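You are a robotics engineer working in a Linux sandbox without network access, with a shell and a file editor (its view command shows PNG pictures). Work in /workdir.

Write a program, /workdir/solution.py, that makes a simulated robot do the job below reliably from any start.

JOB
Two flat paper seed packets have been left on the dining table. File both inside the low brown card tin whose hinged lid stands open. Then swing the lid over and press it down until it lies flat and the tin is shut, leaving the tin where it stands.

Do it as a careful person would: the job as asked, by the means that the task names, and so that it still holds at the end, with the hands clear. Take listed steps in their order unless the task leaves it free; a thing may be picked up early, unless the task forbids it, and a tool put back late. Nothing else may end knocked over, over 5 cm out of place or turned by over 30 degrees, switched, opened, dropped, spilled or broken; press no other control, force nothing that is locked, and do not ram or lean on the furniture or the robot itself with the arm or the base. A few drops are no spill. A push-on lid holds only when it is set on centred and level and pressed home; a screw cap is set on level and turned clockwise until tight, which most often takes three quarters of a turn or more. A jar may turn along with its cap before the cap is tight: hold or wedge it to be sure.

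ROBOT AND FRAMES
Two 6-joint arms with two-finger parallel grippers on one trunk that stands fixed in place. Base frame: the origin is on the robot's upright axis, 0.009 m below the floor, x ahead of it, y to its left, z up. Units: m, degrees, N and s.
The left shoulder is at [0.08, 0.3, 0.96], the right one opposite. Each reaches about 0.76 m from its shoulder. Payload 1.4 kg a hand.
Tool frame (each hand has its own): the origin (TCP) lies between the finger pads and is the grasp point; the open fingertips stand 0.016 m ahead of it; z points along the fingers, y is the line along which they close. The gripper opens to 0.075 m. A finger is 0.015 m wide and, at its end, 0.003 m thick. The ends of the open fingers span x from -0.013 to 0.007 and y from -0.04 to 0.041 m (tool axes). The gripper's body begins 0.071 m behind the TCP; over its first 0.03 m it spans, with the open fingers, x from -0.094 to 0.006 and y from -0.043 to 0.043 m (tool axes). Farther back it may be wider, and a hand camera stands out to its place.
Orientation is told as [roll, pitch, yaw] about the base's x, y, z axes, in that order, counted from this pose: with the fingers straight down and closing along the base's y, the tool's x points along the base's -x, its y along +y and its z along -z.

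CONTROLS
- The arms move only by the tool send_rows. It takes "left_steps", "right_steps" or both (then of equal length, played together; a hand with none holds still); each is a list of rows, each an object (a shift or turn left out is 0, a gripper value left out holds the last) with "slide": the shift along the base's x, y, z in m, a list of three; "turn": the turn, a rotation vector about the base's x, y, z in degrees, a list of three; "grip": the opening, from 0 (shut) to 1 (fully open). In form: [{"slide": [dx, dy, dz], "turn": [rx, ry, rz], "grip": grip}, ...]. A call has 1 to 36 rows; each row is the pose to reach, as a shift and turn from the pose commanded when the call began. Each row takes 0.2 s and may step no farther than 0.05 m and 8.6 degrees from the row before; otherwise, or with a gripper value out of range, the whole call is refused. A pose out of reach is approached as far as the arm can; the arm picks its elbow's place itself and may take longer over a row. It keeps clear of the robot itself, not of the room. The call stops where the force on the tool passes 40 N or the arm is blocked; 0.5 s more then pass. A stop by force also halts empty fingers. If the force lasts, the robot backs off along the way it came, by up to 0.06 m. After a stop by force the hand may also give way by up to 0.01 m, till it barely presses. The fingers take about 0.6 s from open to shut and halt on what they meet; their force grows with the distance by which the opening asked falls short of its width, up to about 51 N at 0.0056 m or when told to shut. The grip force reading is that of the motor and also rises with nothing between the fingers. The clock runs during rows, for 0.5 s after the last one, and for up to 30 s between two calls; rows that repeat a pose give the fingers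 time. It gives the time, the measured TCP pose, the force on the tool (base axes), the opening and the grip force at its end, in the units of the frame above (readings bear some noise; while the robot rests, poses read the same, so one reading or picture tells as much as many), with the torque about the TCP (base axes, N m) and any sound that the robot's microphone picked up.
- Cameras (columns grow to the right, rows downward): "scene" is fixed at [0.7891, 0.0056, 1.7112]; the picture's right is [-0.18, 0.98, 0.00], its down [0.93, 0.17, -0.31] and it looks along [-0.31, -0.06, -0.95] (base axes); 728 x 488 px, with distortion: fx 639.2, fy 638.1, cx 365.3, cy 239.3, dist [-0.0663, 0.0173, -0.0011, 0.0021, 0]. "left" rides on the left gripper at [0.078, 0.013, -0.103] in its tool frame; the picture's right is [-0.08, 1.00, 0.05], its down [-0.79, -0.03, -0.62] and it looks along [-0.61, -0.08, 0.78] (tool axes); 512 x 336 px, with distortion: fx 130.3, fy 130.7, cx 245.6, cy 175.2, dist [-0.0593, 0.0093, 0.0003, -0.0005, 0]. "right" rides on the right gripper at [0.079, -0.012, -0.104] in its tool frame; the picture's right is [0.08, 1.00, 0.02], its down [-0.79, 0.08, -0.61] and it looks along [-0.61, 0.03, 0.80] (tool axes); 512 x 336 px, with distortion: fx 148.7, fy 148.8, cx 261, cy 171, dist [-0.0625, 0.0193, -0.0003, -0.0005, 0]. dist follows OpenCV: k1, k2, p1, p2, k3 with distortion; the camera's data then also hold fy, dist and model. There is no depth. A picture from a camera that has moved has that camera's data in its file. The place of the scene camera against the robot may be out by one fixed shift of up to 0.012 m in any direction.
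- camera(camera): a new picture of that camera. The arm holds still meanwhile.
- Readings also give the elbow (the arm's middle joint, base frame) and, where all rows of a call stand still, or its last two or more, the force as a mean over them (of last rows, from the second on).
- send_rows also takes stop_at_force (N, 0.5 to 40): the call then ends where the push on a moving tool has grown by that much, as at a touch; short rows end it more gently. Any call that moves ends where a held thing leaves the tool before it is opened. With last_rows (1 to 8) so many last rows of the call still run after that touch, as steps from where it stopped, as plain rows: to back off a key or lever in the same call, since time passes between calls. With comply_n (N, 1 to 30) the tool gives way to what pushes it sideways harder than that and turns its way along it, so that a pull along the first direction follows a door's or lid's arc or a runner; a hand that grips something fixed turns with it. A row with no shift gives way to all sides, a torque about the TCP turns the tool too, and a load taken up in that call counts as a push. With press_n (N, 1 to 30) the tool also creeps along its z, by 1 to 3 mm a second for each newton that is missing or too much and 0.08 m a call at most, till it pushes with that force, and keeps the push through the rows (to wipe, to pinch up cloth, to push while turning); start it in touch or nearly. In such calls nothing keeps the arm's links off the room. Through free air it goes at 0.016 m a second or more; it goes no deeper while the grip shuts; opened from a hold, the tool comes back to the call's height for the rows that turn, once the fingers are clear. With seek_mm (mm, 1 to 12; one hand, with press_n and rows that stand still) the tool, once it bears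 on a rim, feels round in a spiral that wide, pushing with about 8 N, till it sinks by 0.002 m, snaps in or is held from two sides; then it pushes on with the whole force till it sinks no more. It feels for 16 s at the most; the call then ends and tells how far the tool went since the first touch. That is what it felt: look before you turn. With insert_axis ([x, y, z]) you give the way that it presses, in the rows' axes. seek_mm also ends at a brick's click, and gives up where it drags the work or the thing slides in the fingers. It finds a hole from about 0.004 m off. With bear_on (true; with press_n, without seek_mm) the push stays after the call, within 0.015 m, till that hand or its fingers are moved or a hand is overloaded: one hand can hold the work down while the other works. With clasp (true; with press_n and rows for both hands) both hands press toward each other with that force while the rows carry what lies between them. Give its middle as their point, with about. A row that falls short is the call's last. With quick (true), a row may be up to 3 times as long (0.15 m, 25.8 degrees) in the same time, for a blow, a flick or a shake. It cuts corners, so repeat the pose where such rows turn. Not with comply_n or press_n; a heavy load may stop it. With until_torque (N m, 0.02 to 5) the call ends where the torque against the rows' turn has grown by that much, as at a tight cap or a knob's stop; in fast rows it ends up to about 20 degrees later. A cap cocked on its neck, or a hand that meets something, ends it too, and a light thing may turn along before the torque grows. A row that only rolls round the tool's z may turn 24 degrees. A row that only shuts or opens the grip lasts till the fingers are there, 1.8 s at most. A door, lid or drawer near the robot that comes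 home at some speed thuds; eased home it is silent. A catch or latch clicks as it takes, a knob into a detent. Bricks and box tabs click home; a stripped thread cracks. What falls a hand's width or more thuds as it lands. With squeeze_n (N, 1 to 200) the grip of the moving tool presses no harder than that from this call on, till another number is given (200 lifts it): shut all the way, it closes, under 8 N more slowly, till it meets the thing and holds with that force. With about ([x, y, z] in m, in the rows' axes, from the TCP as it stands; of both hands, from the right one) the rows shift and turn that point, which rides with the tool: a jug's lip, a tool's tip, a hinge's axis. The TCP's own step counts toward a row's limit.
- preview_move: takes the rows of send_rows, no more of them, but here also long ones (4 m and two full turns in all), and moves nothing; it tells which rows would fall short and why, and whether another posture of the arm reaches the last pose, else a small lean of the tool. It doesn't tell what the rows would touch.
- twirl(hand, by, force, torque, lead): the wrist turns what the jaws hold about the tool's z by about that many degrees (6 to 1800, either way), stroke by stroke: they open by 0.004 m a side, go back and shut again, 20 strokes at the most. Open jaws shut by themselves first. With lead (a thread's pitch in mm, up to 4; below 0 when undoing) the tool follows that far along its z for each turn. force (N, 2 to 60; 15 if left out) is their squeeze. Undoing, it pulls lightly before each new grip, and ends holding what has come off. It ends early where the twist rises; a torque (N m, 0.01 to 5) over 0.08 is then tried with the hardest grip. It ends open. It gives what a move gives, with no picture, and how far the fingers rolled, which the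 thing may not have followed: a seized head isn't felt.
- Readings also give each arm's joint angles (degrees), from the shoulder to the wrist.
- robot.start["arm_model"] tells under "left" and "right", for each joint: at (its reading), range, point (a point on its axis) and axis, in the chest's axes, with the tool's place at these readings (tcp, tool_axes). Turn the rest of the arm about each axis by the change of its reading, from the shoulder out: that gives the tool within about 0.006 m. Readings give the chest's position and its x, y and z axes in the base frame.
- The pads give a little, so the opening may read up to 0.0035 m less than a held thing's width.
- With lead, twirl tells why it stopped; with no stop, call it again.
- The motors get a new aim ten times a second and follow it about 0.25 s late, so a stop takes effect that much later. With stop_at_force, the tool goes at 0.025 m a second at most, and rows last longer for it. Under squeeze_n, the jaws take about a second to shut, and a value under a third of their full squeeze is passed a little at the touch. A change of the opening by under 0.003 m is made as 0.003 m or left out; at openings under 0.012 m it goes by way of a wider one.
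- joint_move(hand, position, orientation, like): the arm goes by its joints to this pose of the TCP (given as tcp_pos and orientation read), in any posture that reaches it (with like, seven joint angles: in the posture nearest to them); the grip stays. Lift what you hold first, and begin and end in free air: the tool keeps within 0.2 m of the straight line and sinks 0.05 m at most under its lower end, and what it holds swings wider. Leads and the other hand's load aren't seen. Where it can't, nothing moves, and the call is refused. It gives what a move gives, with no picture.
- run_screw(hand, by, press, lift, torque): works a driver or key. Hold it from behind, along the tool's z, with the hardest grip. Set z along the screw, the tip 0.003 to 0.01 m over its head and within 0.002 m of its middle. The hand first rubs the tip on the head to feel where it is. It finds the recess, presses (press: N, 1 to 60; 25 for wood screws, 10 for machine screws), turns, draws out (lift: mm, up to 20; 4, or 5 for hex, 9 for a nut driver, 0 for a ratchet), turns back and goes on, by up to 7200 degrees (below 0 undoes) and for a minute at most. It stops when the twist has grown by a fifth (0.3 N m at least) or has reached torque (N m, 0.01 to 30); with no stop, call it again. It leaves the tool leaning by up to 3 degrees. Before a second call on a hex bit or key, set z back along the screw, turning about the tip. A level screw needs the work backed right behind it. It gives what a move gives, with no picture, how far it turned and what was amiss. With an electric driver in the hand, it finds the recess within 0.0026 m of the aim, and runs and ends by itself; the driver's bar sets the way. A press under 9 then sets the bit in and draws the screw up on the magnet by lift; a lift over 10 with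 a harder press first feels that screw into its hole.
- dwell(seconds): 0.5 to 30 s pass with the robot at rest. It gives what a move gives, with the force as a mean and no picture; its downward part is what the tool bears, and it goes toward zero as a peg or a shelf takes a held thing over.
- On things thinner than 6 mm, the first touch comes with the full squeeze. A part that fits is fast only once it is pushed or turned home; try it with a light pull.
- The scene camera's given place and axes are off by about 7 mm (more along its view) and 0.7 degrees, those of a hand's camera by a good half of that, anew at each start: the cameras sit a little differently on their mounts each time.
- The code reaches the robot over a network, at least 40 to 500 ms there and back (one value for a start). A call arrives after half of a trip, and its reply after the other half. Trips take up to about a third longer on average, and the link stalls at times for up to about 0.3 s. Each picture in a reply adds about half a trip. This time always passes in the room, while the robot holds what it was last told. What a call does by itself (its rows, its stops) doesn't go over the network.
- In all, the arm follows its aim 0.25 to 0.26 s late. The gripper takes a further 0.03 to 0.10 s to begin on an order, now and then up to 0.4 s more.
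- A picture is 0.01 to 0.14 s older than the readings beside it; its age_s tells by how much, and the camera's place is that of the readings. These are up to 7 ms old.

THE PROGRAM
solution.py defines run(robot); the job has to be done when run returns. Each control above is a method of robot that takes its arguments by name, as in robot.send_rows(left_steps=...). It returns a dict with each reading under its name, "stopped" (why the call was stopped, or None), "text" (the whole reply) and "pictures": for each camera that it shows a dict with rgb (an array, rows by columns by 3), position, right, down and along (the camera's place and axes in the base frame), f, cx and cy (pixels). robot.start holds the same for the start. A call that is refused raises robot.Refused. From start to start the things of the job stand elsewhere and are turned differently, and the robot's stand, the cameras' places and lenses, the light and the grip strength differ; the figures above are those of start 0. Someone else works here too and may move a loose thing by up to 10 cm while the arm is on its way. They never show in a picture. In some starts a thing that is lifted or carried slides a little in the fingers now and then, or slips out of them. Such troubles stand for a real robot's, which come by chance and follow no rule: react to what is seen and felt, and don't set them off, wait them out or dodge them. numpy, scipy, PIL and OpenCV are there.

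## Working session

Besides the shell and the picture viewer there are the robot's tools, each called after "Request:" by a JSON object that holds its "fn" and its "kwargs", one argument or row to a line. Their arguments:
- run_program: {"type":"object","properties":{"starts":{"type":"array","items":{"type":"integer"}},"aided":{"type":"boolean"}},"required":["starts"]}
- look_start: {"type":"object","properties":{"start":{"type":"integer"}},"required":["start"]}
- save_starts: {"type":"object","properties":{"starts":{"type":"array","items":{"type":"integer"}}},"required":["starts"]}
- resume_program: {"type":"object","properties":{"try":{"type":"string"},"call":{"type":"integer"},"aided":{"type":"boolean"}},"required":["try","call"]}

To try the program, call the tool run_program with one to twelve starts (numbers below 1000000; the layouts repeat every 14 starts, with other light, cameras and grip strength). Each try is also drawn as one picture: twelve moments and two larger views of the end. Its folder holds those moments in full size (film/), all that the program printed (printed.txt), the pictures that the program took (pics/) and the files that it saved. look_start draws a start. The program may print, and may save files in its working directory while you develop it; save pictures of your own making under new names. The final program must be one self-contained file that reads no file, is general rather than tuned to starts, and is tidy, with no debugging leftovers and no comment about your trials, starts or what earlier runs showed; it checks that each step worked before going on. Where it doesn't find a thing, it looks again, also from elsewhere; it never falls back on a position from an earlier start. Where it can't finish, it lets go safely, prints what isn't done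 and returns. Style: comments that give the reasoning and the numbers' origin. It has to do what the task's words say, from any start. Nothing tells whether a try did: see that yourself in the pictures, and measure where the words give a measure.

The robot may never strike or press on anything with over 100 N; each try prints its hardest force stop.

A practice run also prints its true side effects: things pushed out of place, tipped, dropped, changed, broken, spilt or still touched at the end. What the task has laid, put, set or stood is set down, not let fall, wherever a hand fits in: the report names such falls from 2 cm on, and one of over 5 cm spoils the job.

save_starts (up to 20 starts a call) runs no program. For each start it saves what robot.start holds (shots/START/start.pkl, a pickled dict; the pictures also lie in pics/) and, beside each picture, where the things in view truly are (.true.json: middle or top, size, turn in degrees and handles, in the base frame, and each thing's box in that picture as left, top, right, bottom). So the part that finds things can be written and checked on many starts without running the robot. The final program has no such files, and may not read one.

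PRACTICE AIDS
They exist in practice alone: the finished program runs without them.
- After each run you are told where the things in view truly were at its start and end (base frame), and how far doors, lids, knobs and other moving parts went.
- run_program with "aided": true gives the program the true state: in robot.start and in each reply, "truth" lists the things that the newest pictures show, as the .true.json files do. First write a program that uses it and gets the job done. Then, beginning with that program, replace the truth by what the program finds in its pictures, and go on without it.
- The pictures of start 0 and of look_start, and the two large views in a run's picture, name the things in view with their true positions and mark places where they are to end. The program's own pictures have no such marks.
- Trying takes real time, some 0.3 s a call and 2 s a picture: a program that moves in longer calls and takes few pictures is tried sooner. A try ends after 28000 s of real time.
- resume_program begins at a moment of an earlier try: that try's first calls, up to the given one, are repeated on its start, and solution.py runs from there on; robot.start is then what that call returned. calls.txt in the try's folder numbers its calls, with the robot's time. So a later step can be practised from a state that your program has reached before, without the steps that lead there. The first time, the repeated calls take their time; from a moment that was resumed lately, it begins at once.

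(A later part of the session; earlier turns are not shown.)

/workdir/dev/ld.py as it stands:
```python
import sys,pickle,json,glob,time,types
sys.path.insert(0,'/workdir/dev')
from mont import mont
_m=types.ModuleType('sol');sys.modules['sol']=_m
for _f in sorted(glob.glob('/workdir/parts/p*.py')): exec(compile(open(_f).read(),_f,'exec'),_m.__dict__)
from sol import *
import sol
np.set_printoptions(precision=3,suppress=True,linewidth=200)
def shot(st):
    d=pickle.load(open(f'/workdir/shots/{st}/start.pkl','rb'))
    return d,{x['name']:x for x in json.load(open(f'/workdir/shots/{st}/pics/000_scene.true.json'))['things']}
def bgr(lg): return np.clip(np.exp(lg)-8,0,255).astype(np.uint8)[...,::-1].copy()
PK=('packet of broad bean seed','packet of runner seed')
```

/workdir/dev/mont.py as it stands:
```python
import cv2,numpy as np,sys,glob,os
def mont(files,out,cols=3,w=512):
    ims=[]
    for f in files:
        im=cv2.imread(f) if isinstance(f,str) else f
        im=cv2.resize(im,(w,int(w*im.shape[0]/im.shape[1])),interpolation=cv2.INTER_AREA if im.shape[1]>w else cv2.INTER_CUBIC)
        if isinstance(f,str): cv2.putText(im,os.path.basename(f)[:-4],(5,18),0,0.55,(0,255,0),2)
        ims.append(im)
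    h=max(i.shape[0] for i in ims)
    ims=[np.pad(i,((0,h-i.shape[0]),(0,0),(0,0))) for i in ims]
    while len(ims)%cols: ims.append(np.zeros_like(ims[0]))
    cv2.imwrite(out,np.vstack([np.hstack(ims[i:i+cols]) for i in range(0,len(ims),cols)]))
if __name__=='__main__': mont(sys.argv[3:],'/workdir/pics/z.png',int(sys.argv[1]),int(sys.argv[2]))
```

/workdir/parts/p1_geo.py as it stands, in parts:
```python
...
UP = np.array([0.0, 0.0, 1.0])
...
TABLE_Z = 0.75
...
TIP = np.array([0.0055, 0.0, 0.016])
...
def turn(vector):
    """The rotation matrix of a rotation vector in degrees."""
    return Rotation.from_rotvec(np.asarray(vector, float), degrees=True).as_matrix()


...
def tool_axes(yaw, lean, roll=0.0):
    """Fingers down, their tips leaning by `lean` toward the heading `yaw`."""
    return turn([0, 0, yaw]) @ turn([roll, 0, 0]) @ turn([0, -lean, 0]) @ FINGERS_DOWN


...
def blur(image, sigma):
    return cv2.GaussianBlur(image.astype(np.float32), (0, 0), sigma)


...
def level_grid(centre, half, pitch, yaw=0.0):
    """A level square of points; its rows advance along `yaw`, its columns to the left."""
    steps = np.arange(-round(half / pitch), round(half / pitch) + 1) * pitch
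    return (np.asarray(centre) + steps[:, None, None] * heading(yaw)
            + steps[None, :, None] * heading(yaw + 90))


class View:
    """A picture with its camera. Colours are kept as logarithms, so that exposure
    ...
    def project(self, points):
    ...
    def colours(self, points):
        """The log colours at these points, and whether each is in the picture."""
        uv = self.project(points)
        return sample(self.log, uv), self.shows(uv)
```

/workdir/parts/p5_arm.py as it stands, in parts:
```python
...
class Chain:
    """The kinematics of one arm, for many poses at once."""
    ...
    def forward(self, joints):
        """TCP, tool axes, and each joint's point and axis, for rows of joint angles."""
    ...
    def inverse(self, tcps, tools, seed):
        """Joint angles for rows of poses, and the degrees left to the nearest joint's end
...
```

View /workdir/pics/z1.png

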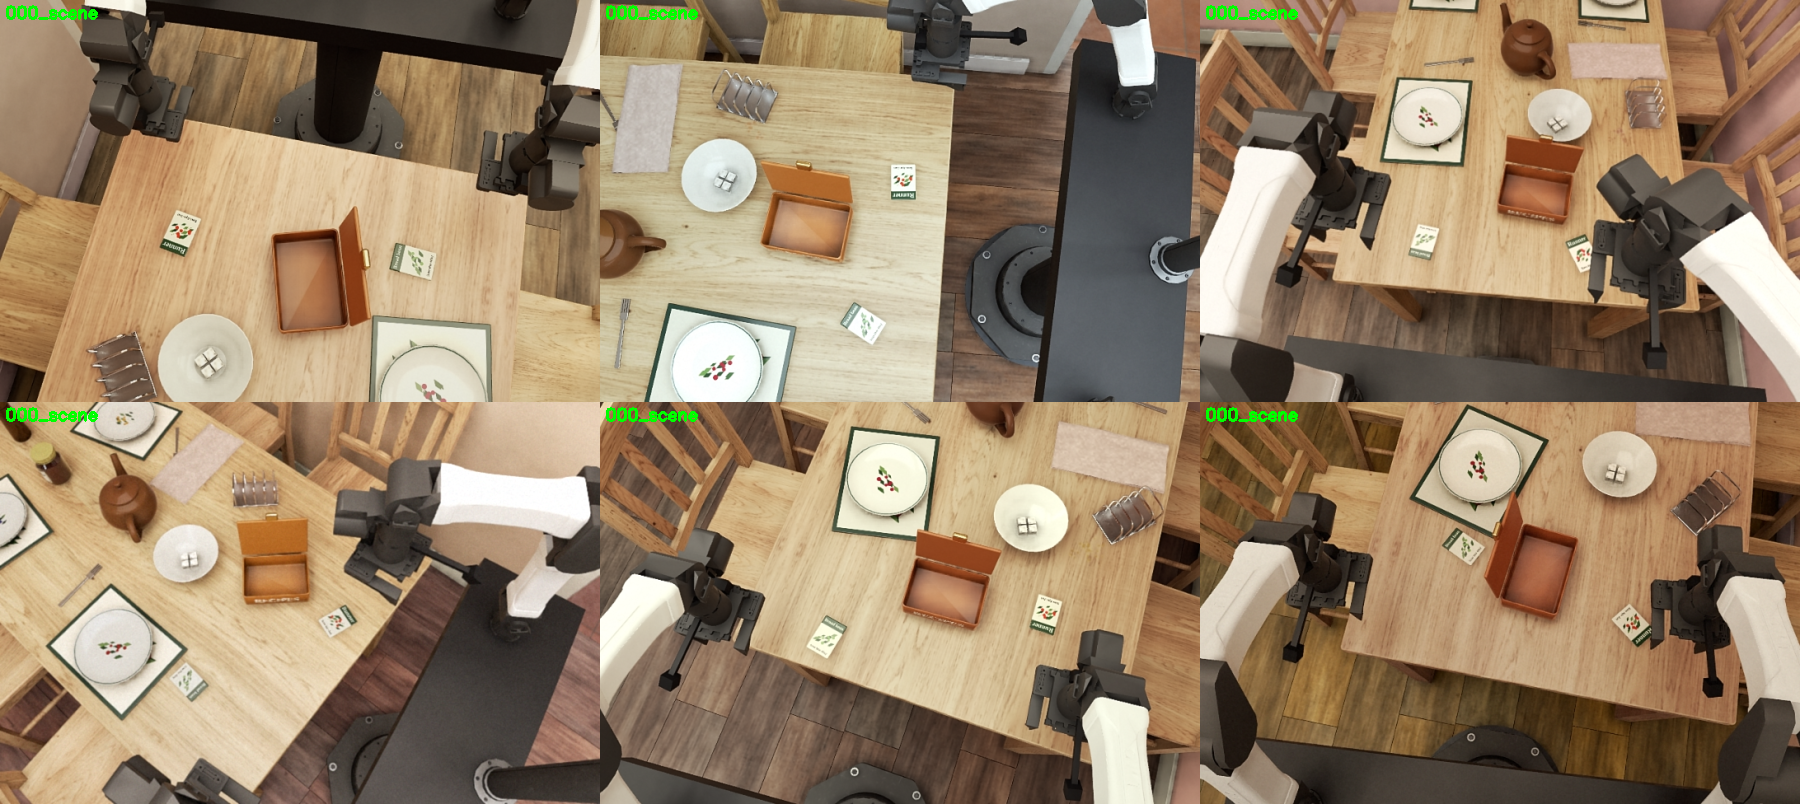

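View /workdir/pics/z2.png

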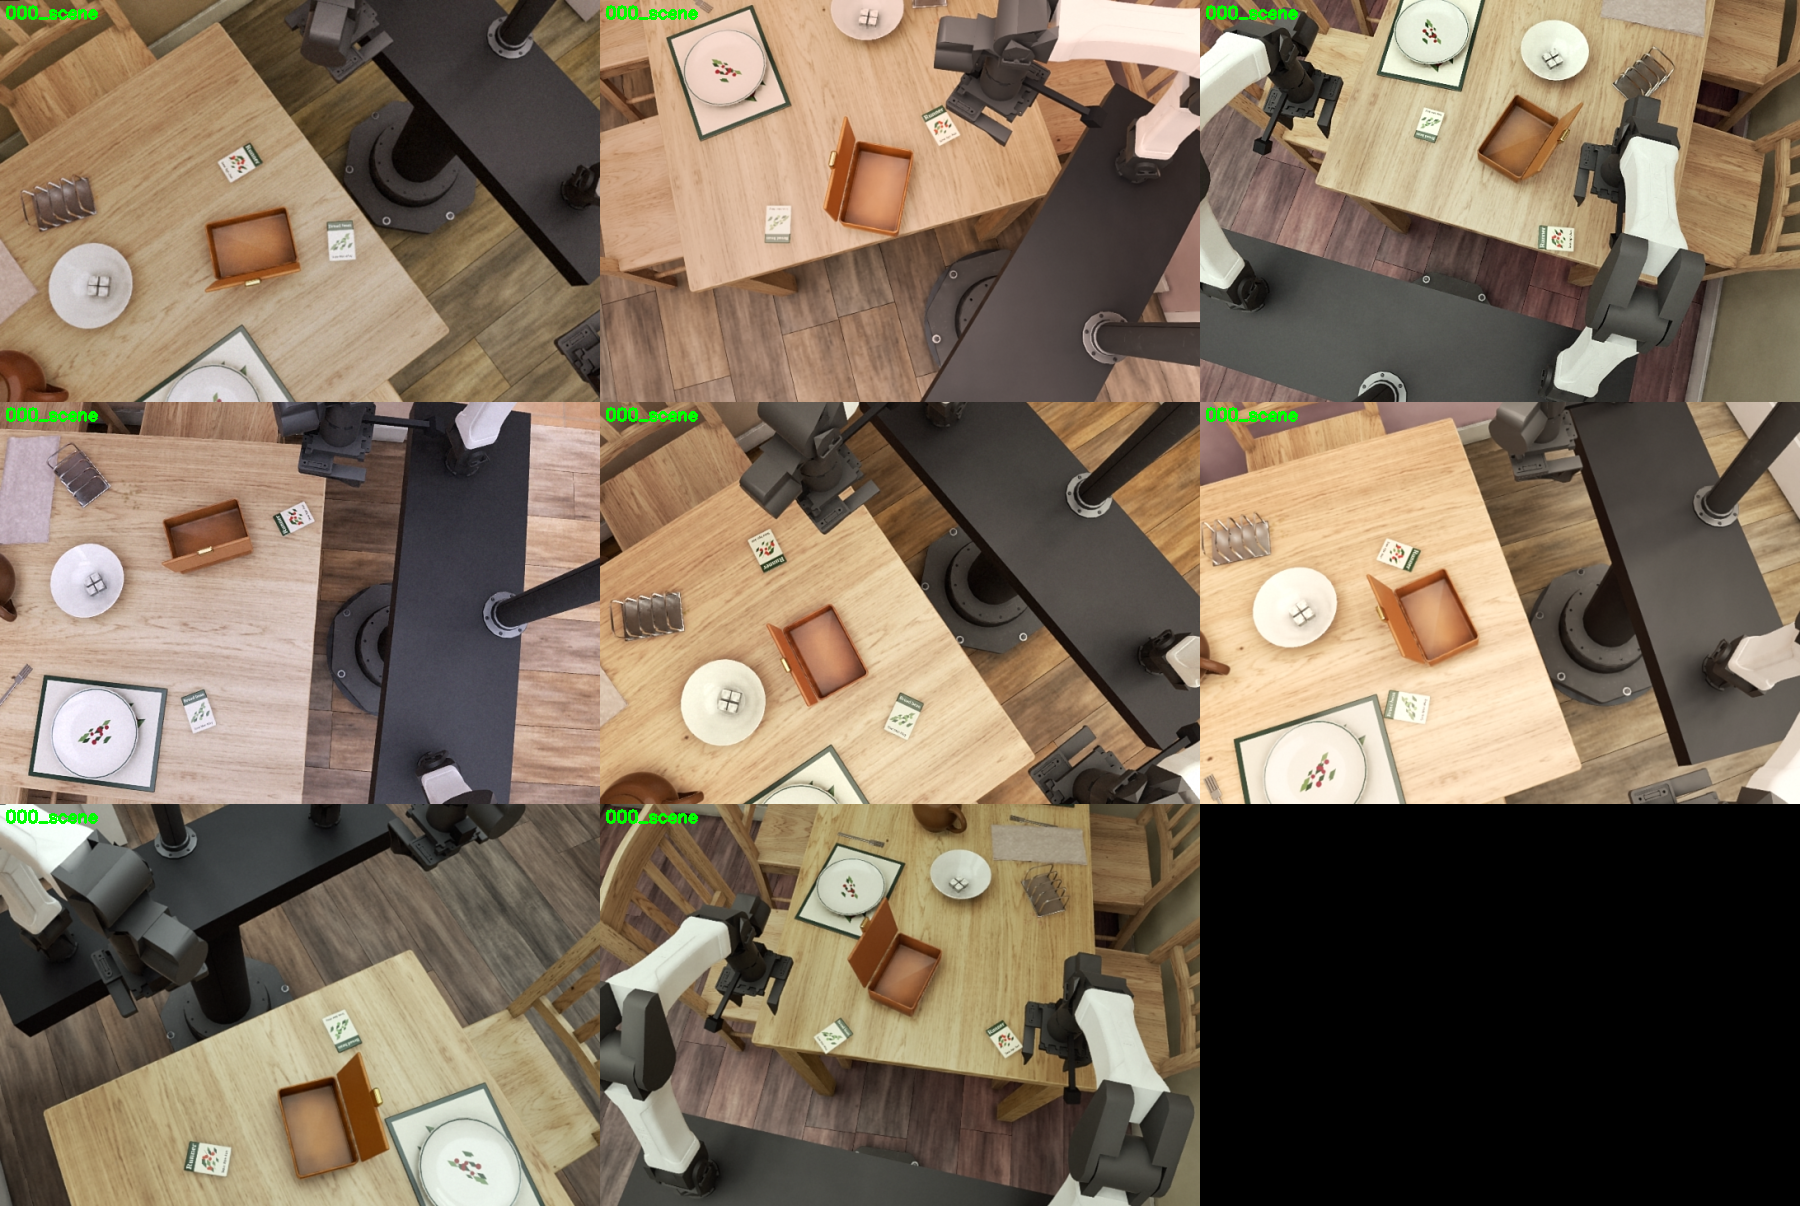

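```bash
cd /workdir && cat > dev/k2.py <<'E'
from ld import *
d,T=shot(13);C=Chain(d,'right')
def pinch(h,th,s): return tool_axes(h,90-th)@turn([0,0,90*s])
H=np.arange(0,121,10)
for s in (1,-1):
 print('s',s,'camera dir at h=90',pinch(90,20,s)[:,0])
 for xe in (0.29,0.38):
  for th in (10,20,30):
    line='x%.2f th%d '%(xe,th)
    for y in (-0.3,-0.2,-0.1,0,0.1,0.2):
        R=np.array([pinch(h,th,s) for h in H]);p=np.array([xe,y,0.755])-R@TIP
        best=np.full(len(H),-90.)
        for seed in ([20,40,130,0,90,0.],[20,60,130,-40,40,60.],[20,60,130,-40,140,-60.]):
            q,room=C.inverse(p,R,np.array(seed));best=np.maximum(best,room)
        line+=' y%4.1f '%y+''.join('.' if r<2 else str(int(min(r/3,9))) for r in best)
    print(line)
E
python dev/k2.py
```

```text
s 1 camera dir at h=90 [-1.  0. -0.]
x0.29 th10  y-0.3 ...123562.... y-0.2 ......32353.. y-0.1 ........1224. y 0.0 .........0423 y 0.1 .1.......1553 y 0.2 ..420..125885
x0.29 th20  y-0.3 ...46678852.. y-0.2 .....16667852 y-0.1 .......176667 y 0.0 ........39766 y 0.1 ..01...148986 y 0.2 ...3555689997
x0.29 th30  y-0.3 ..03699999642 y-0.2 .....36999996 y-0.1 ......2699999 y 0.0 ..0...2699999 y 0.1 ...2566899999 y 0.2 ...1469999999
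x0.38 th10  y-0.3 ....2324..... y-0.2 ......4224... y-0.1 .......1423.. y 0.0 ........3632. y 0.1 11.....148642 y 0.2 .35433457996.
x0.38 th20  y-0.3 ...3766661... y-0.2 .....576664.. y-0.1 ......397666. y 0.0 .0....2698654 y 0.1 .143234799866 y 0.2 ..2578999998.
x0.38 th30  y-0.3 ..479999962.. y-0.2 ...169999994. y-0.1 1...269999994 y 0.0 .144469999999 y 0.1 ..25799999999 y 0.2 ...368999999.
s -1 camera dir at h=90 [ 1. -0. -0.]
x0.29 th10  y-0.3 ..2...13541.. y-0.2 .........2441 y-0.1 4...........2 y 0.0 34........... y 0.1 3561.......1. y 0.2 3589531..024.
x0.29 th20  y-0.3 ..1.....12331 y-0.2 ...........13 y-0.1 73........... y 0.0 6860......... y 0.1 689841...11.. y 0.2 .7999865553..
x0.29 th30  y-0.3 ..........124 y-0.2 2............ y-0.1 964.......... y 0.0 999840..1.... y 0.1 9999986652... y 0.2 .9999999741..
x0.38 th10  y-0.3 ........2.... y-0.2 ..........2.. y-0.1 ............. y 0.0 61........... y 0.1 5952.....02.. y 0.2 589964333541.
x0.38 th20  y-0.3 ..........1.. y-0.2 ............. y-0.1 6............ y 0.0 9941....1.... y 0.1 8998532341... y 0.2 79999988641..
x0.38 th30  y-0.3 ...........0. y-0.2 3............ y-0.1 9830..1...... y 0.0 99985443..... y 0.1 999999863.... y 0.2 .999999752...
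```

```bash
cd /workdir && cat > dev/k3.py <<'E'
from ld import *
ims=[]
for st in (1,7,9,10,11,12):
    d,T=shot(st);v=View(d['pictures']['scene'])
    g=level_grid([0.1,0,0.893],0.6,0.002)
    c,sh=v.colours(g);im=bgr(c);im[~sh]=0
    im=np.clip(255*(im/255.)**0.6,0,255).astype(np.uint8)
    for x in np.arange(-0.4,0.7,0.1):
        for y in np.arange(-0.5,0.6,0.1):
            cv2.circle(im,(int(round((y+0.6)/0.002)),int(round((x+0.5)/0.002))),2,(0,0,255) if abs(x)<1e-6 or abs(y)<1e-6 else (0,255,0),-1)
    ims.append(im[100:450])
mont(ims,'/workdir/pics/z.png',3,600)
E
python dev/k3.py; ls runs/010_start5 runs/010_start5/film
```

```text
runs/010_start5:
calls.txt
film
film.png
log.pkl
out.txt
pics
printed.txt
solution.py

runs/010_start5/film:
00_0s.png
01_0s.png
02_6s.png
03_6s.png
04_12s.png
05_12s.png
06_18s.png
07_18s.png
08_23s.png
09_23s.png
10_27s.png
11_27s.png
```

View /workdir/pics/z.png

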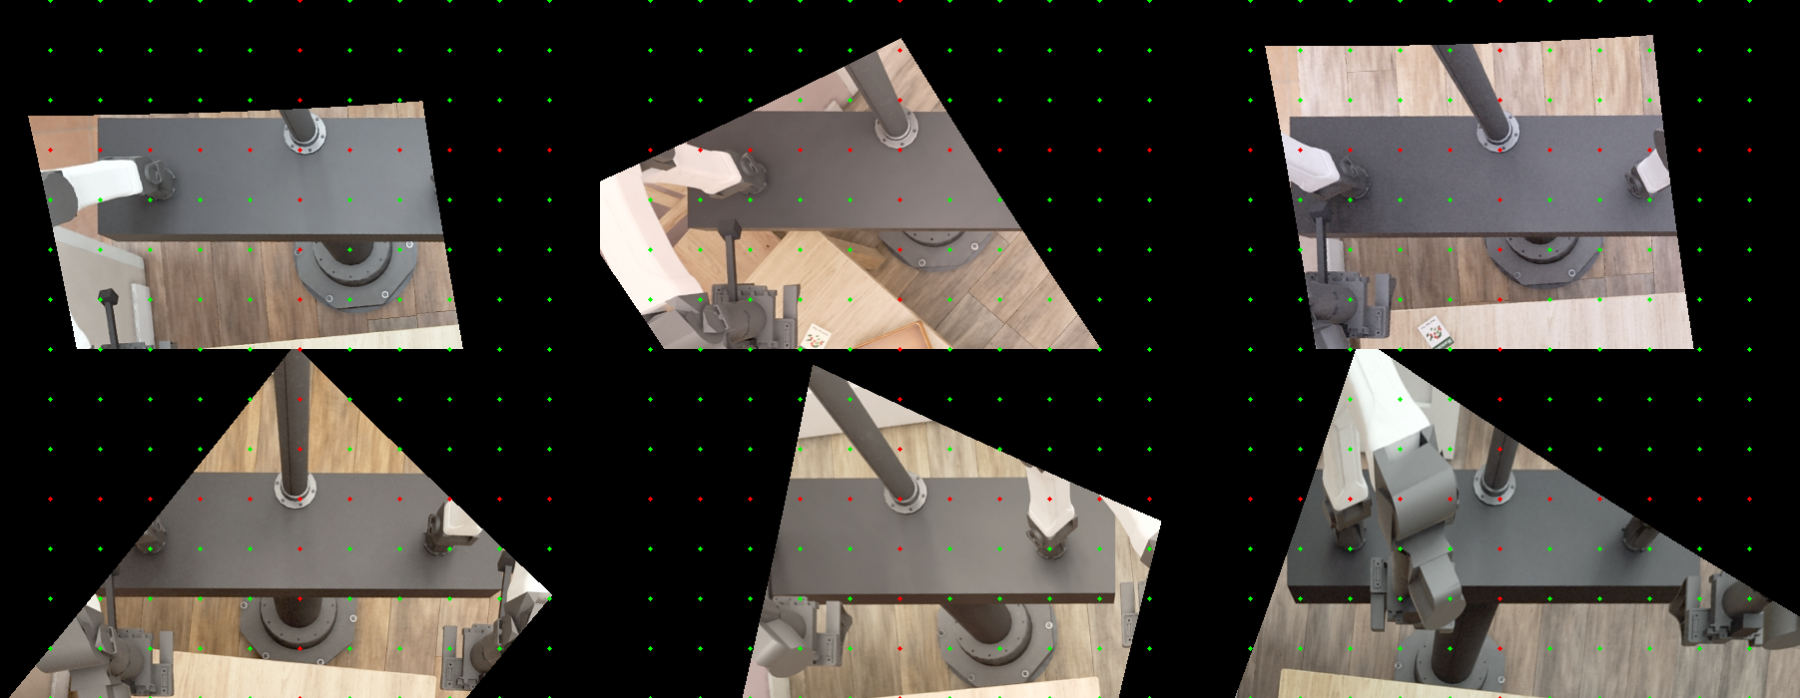

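```bash
cd /workdir && cat > dev/k4.py <<'E'
from ld import *
ims=[]
def box(x0,x1,y0,y1,z0,z1):
    c=np.array([[x,y,z] for x in (x0,x1) for y in (y0,y1) for z in (z0,z1)])
    return [(c[i],c[j]) for i in range(8) for j in range(i) if bin(i^j).count('1')==1]
for st,s in ((2,'left'),(2,'right'),(5,'left'),(5,'right'),(7,'right'),(3,'right'),(13,'left'),(13,'right'),(0,'left'),(0,'right'),(4,'left'),(10,'right')):
    d,T=shot(st);v=View(d['pictures']['scene']);C=Chain(d,s)
    tcp,R,P,A=[a[0] for a in C.forward(C.rest[None])]
    mid=v.project(tcp+R@[-0.02,0,-0.1]);k=200;n=450
    im=cv2.resize(cv2.getRectSubPix(bgr(v.log),(k,k),tuple(mid)),(n,n),interpolation=cv2.INTER_CUBIC)
    im=np.clip(255*(im/255.)**0.55,0,255).astype(np.uint8)
    px=lambda p:tuple(np.int32((v.project(p)-mid)*n/k+n/2).tolist())
    for a,b in box(-.094,.006,-.043,.043,-.101,-.071): cv2.line(im,px(tcp+R@a),px(tcp+R@b),(0,255,0),1)
    for y in (-.039,.039): cv2.circle(im,px(tcp+R@(TIP+[0,y,0])),3,(0,0,255),-1)
    cv2.circle(im,px(np.array(d['pictures'][s]['position'])),3,(0,255,255),-1)
    for p in P: cv2.circle(im,px(p),int(0.04/np.linalg.norm(p-v.position)*v.focal[0]*n/k),(255,0,0),1)
    ims.append(im)
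mont(ims,'/workdir/pics/z.png',4,450)
E
python dev/k4.py
```

```text
(no output)
```

View /workdir/pics/z.png

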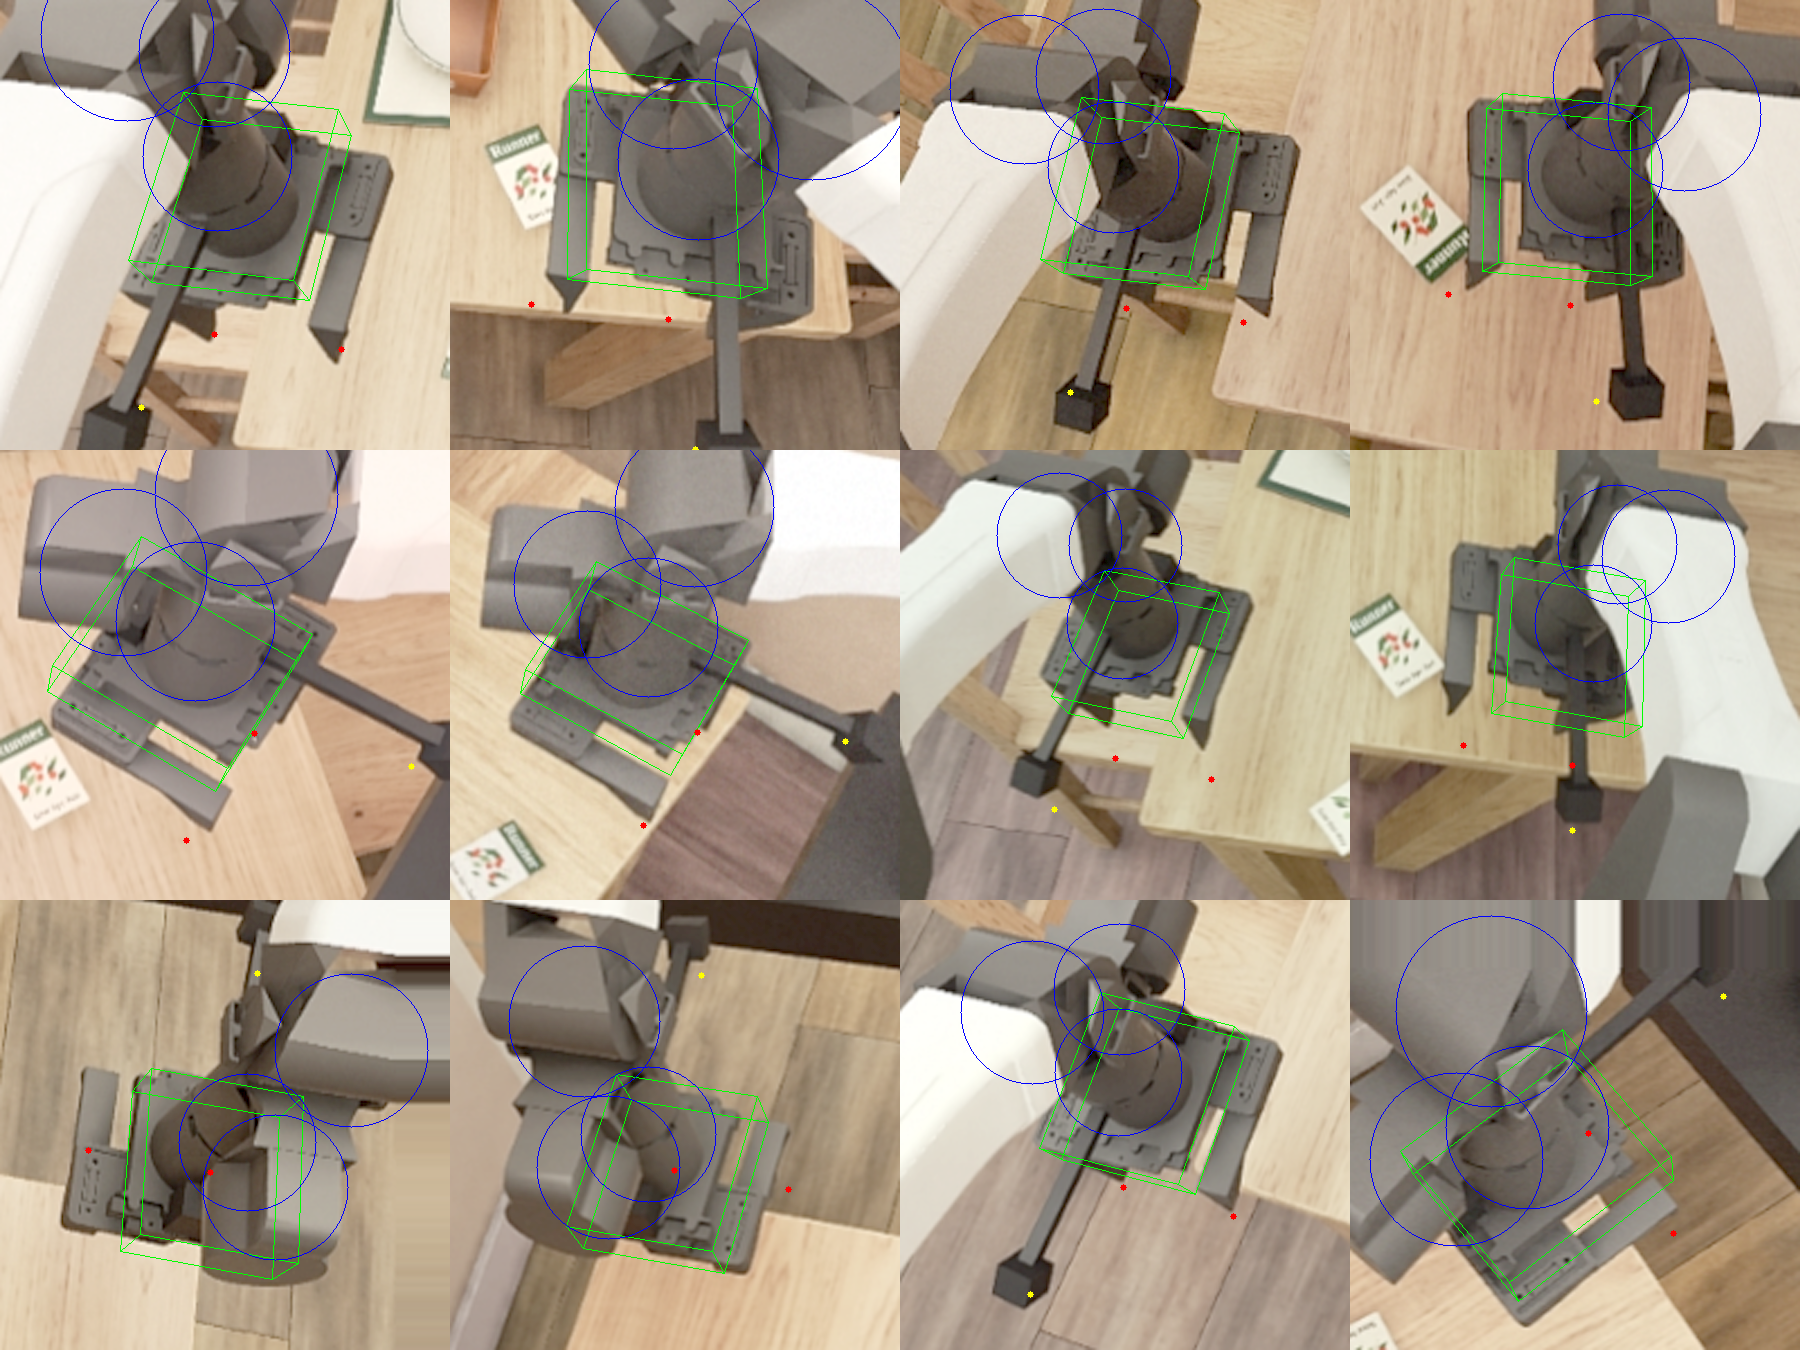

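```bash
cd /workdir && cat > dev/k5.py <<'E'
from ld import *
ims=[]
for st in list(range(14))+[26,29,49,21,35,63,77,91,20,23]:
    d,T=shot(st);v=View(d['pictures']['scene'])
    mid=v.project(np.array(T['recipes tin']['centre'])+0.03*UP);k=210
    c,sh=v.colours(level_grid([0.55,0,TABLE_Z],0.2,0.005));wood=np.median(c[sh],axis=0)
    L=blur(v.log,0.7)-wood
    f=(L[...,0]-L[...,1])+0.5*(L[...,1]-L[...,2])
    a=cv2.getRectSubPix(bgr(v.log),(k,k),tuple(mid))
    b=cv2.getRectSubPix(cv2.applyColorMap(np.uint8(np.clip(f/1.0*255,0,255)),cv2.COLORMAP_JET),(k,k),tuple(mid))
    ims+=[a,b]
mont(ims,'/workdir/pics/z.png',8,220)
E
python dev/k5.py
```

```text
(no output)
```

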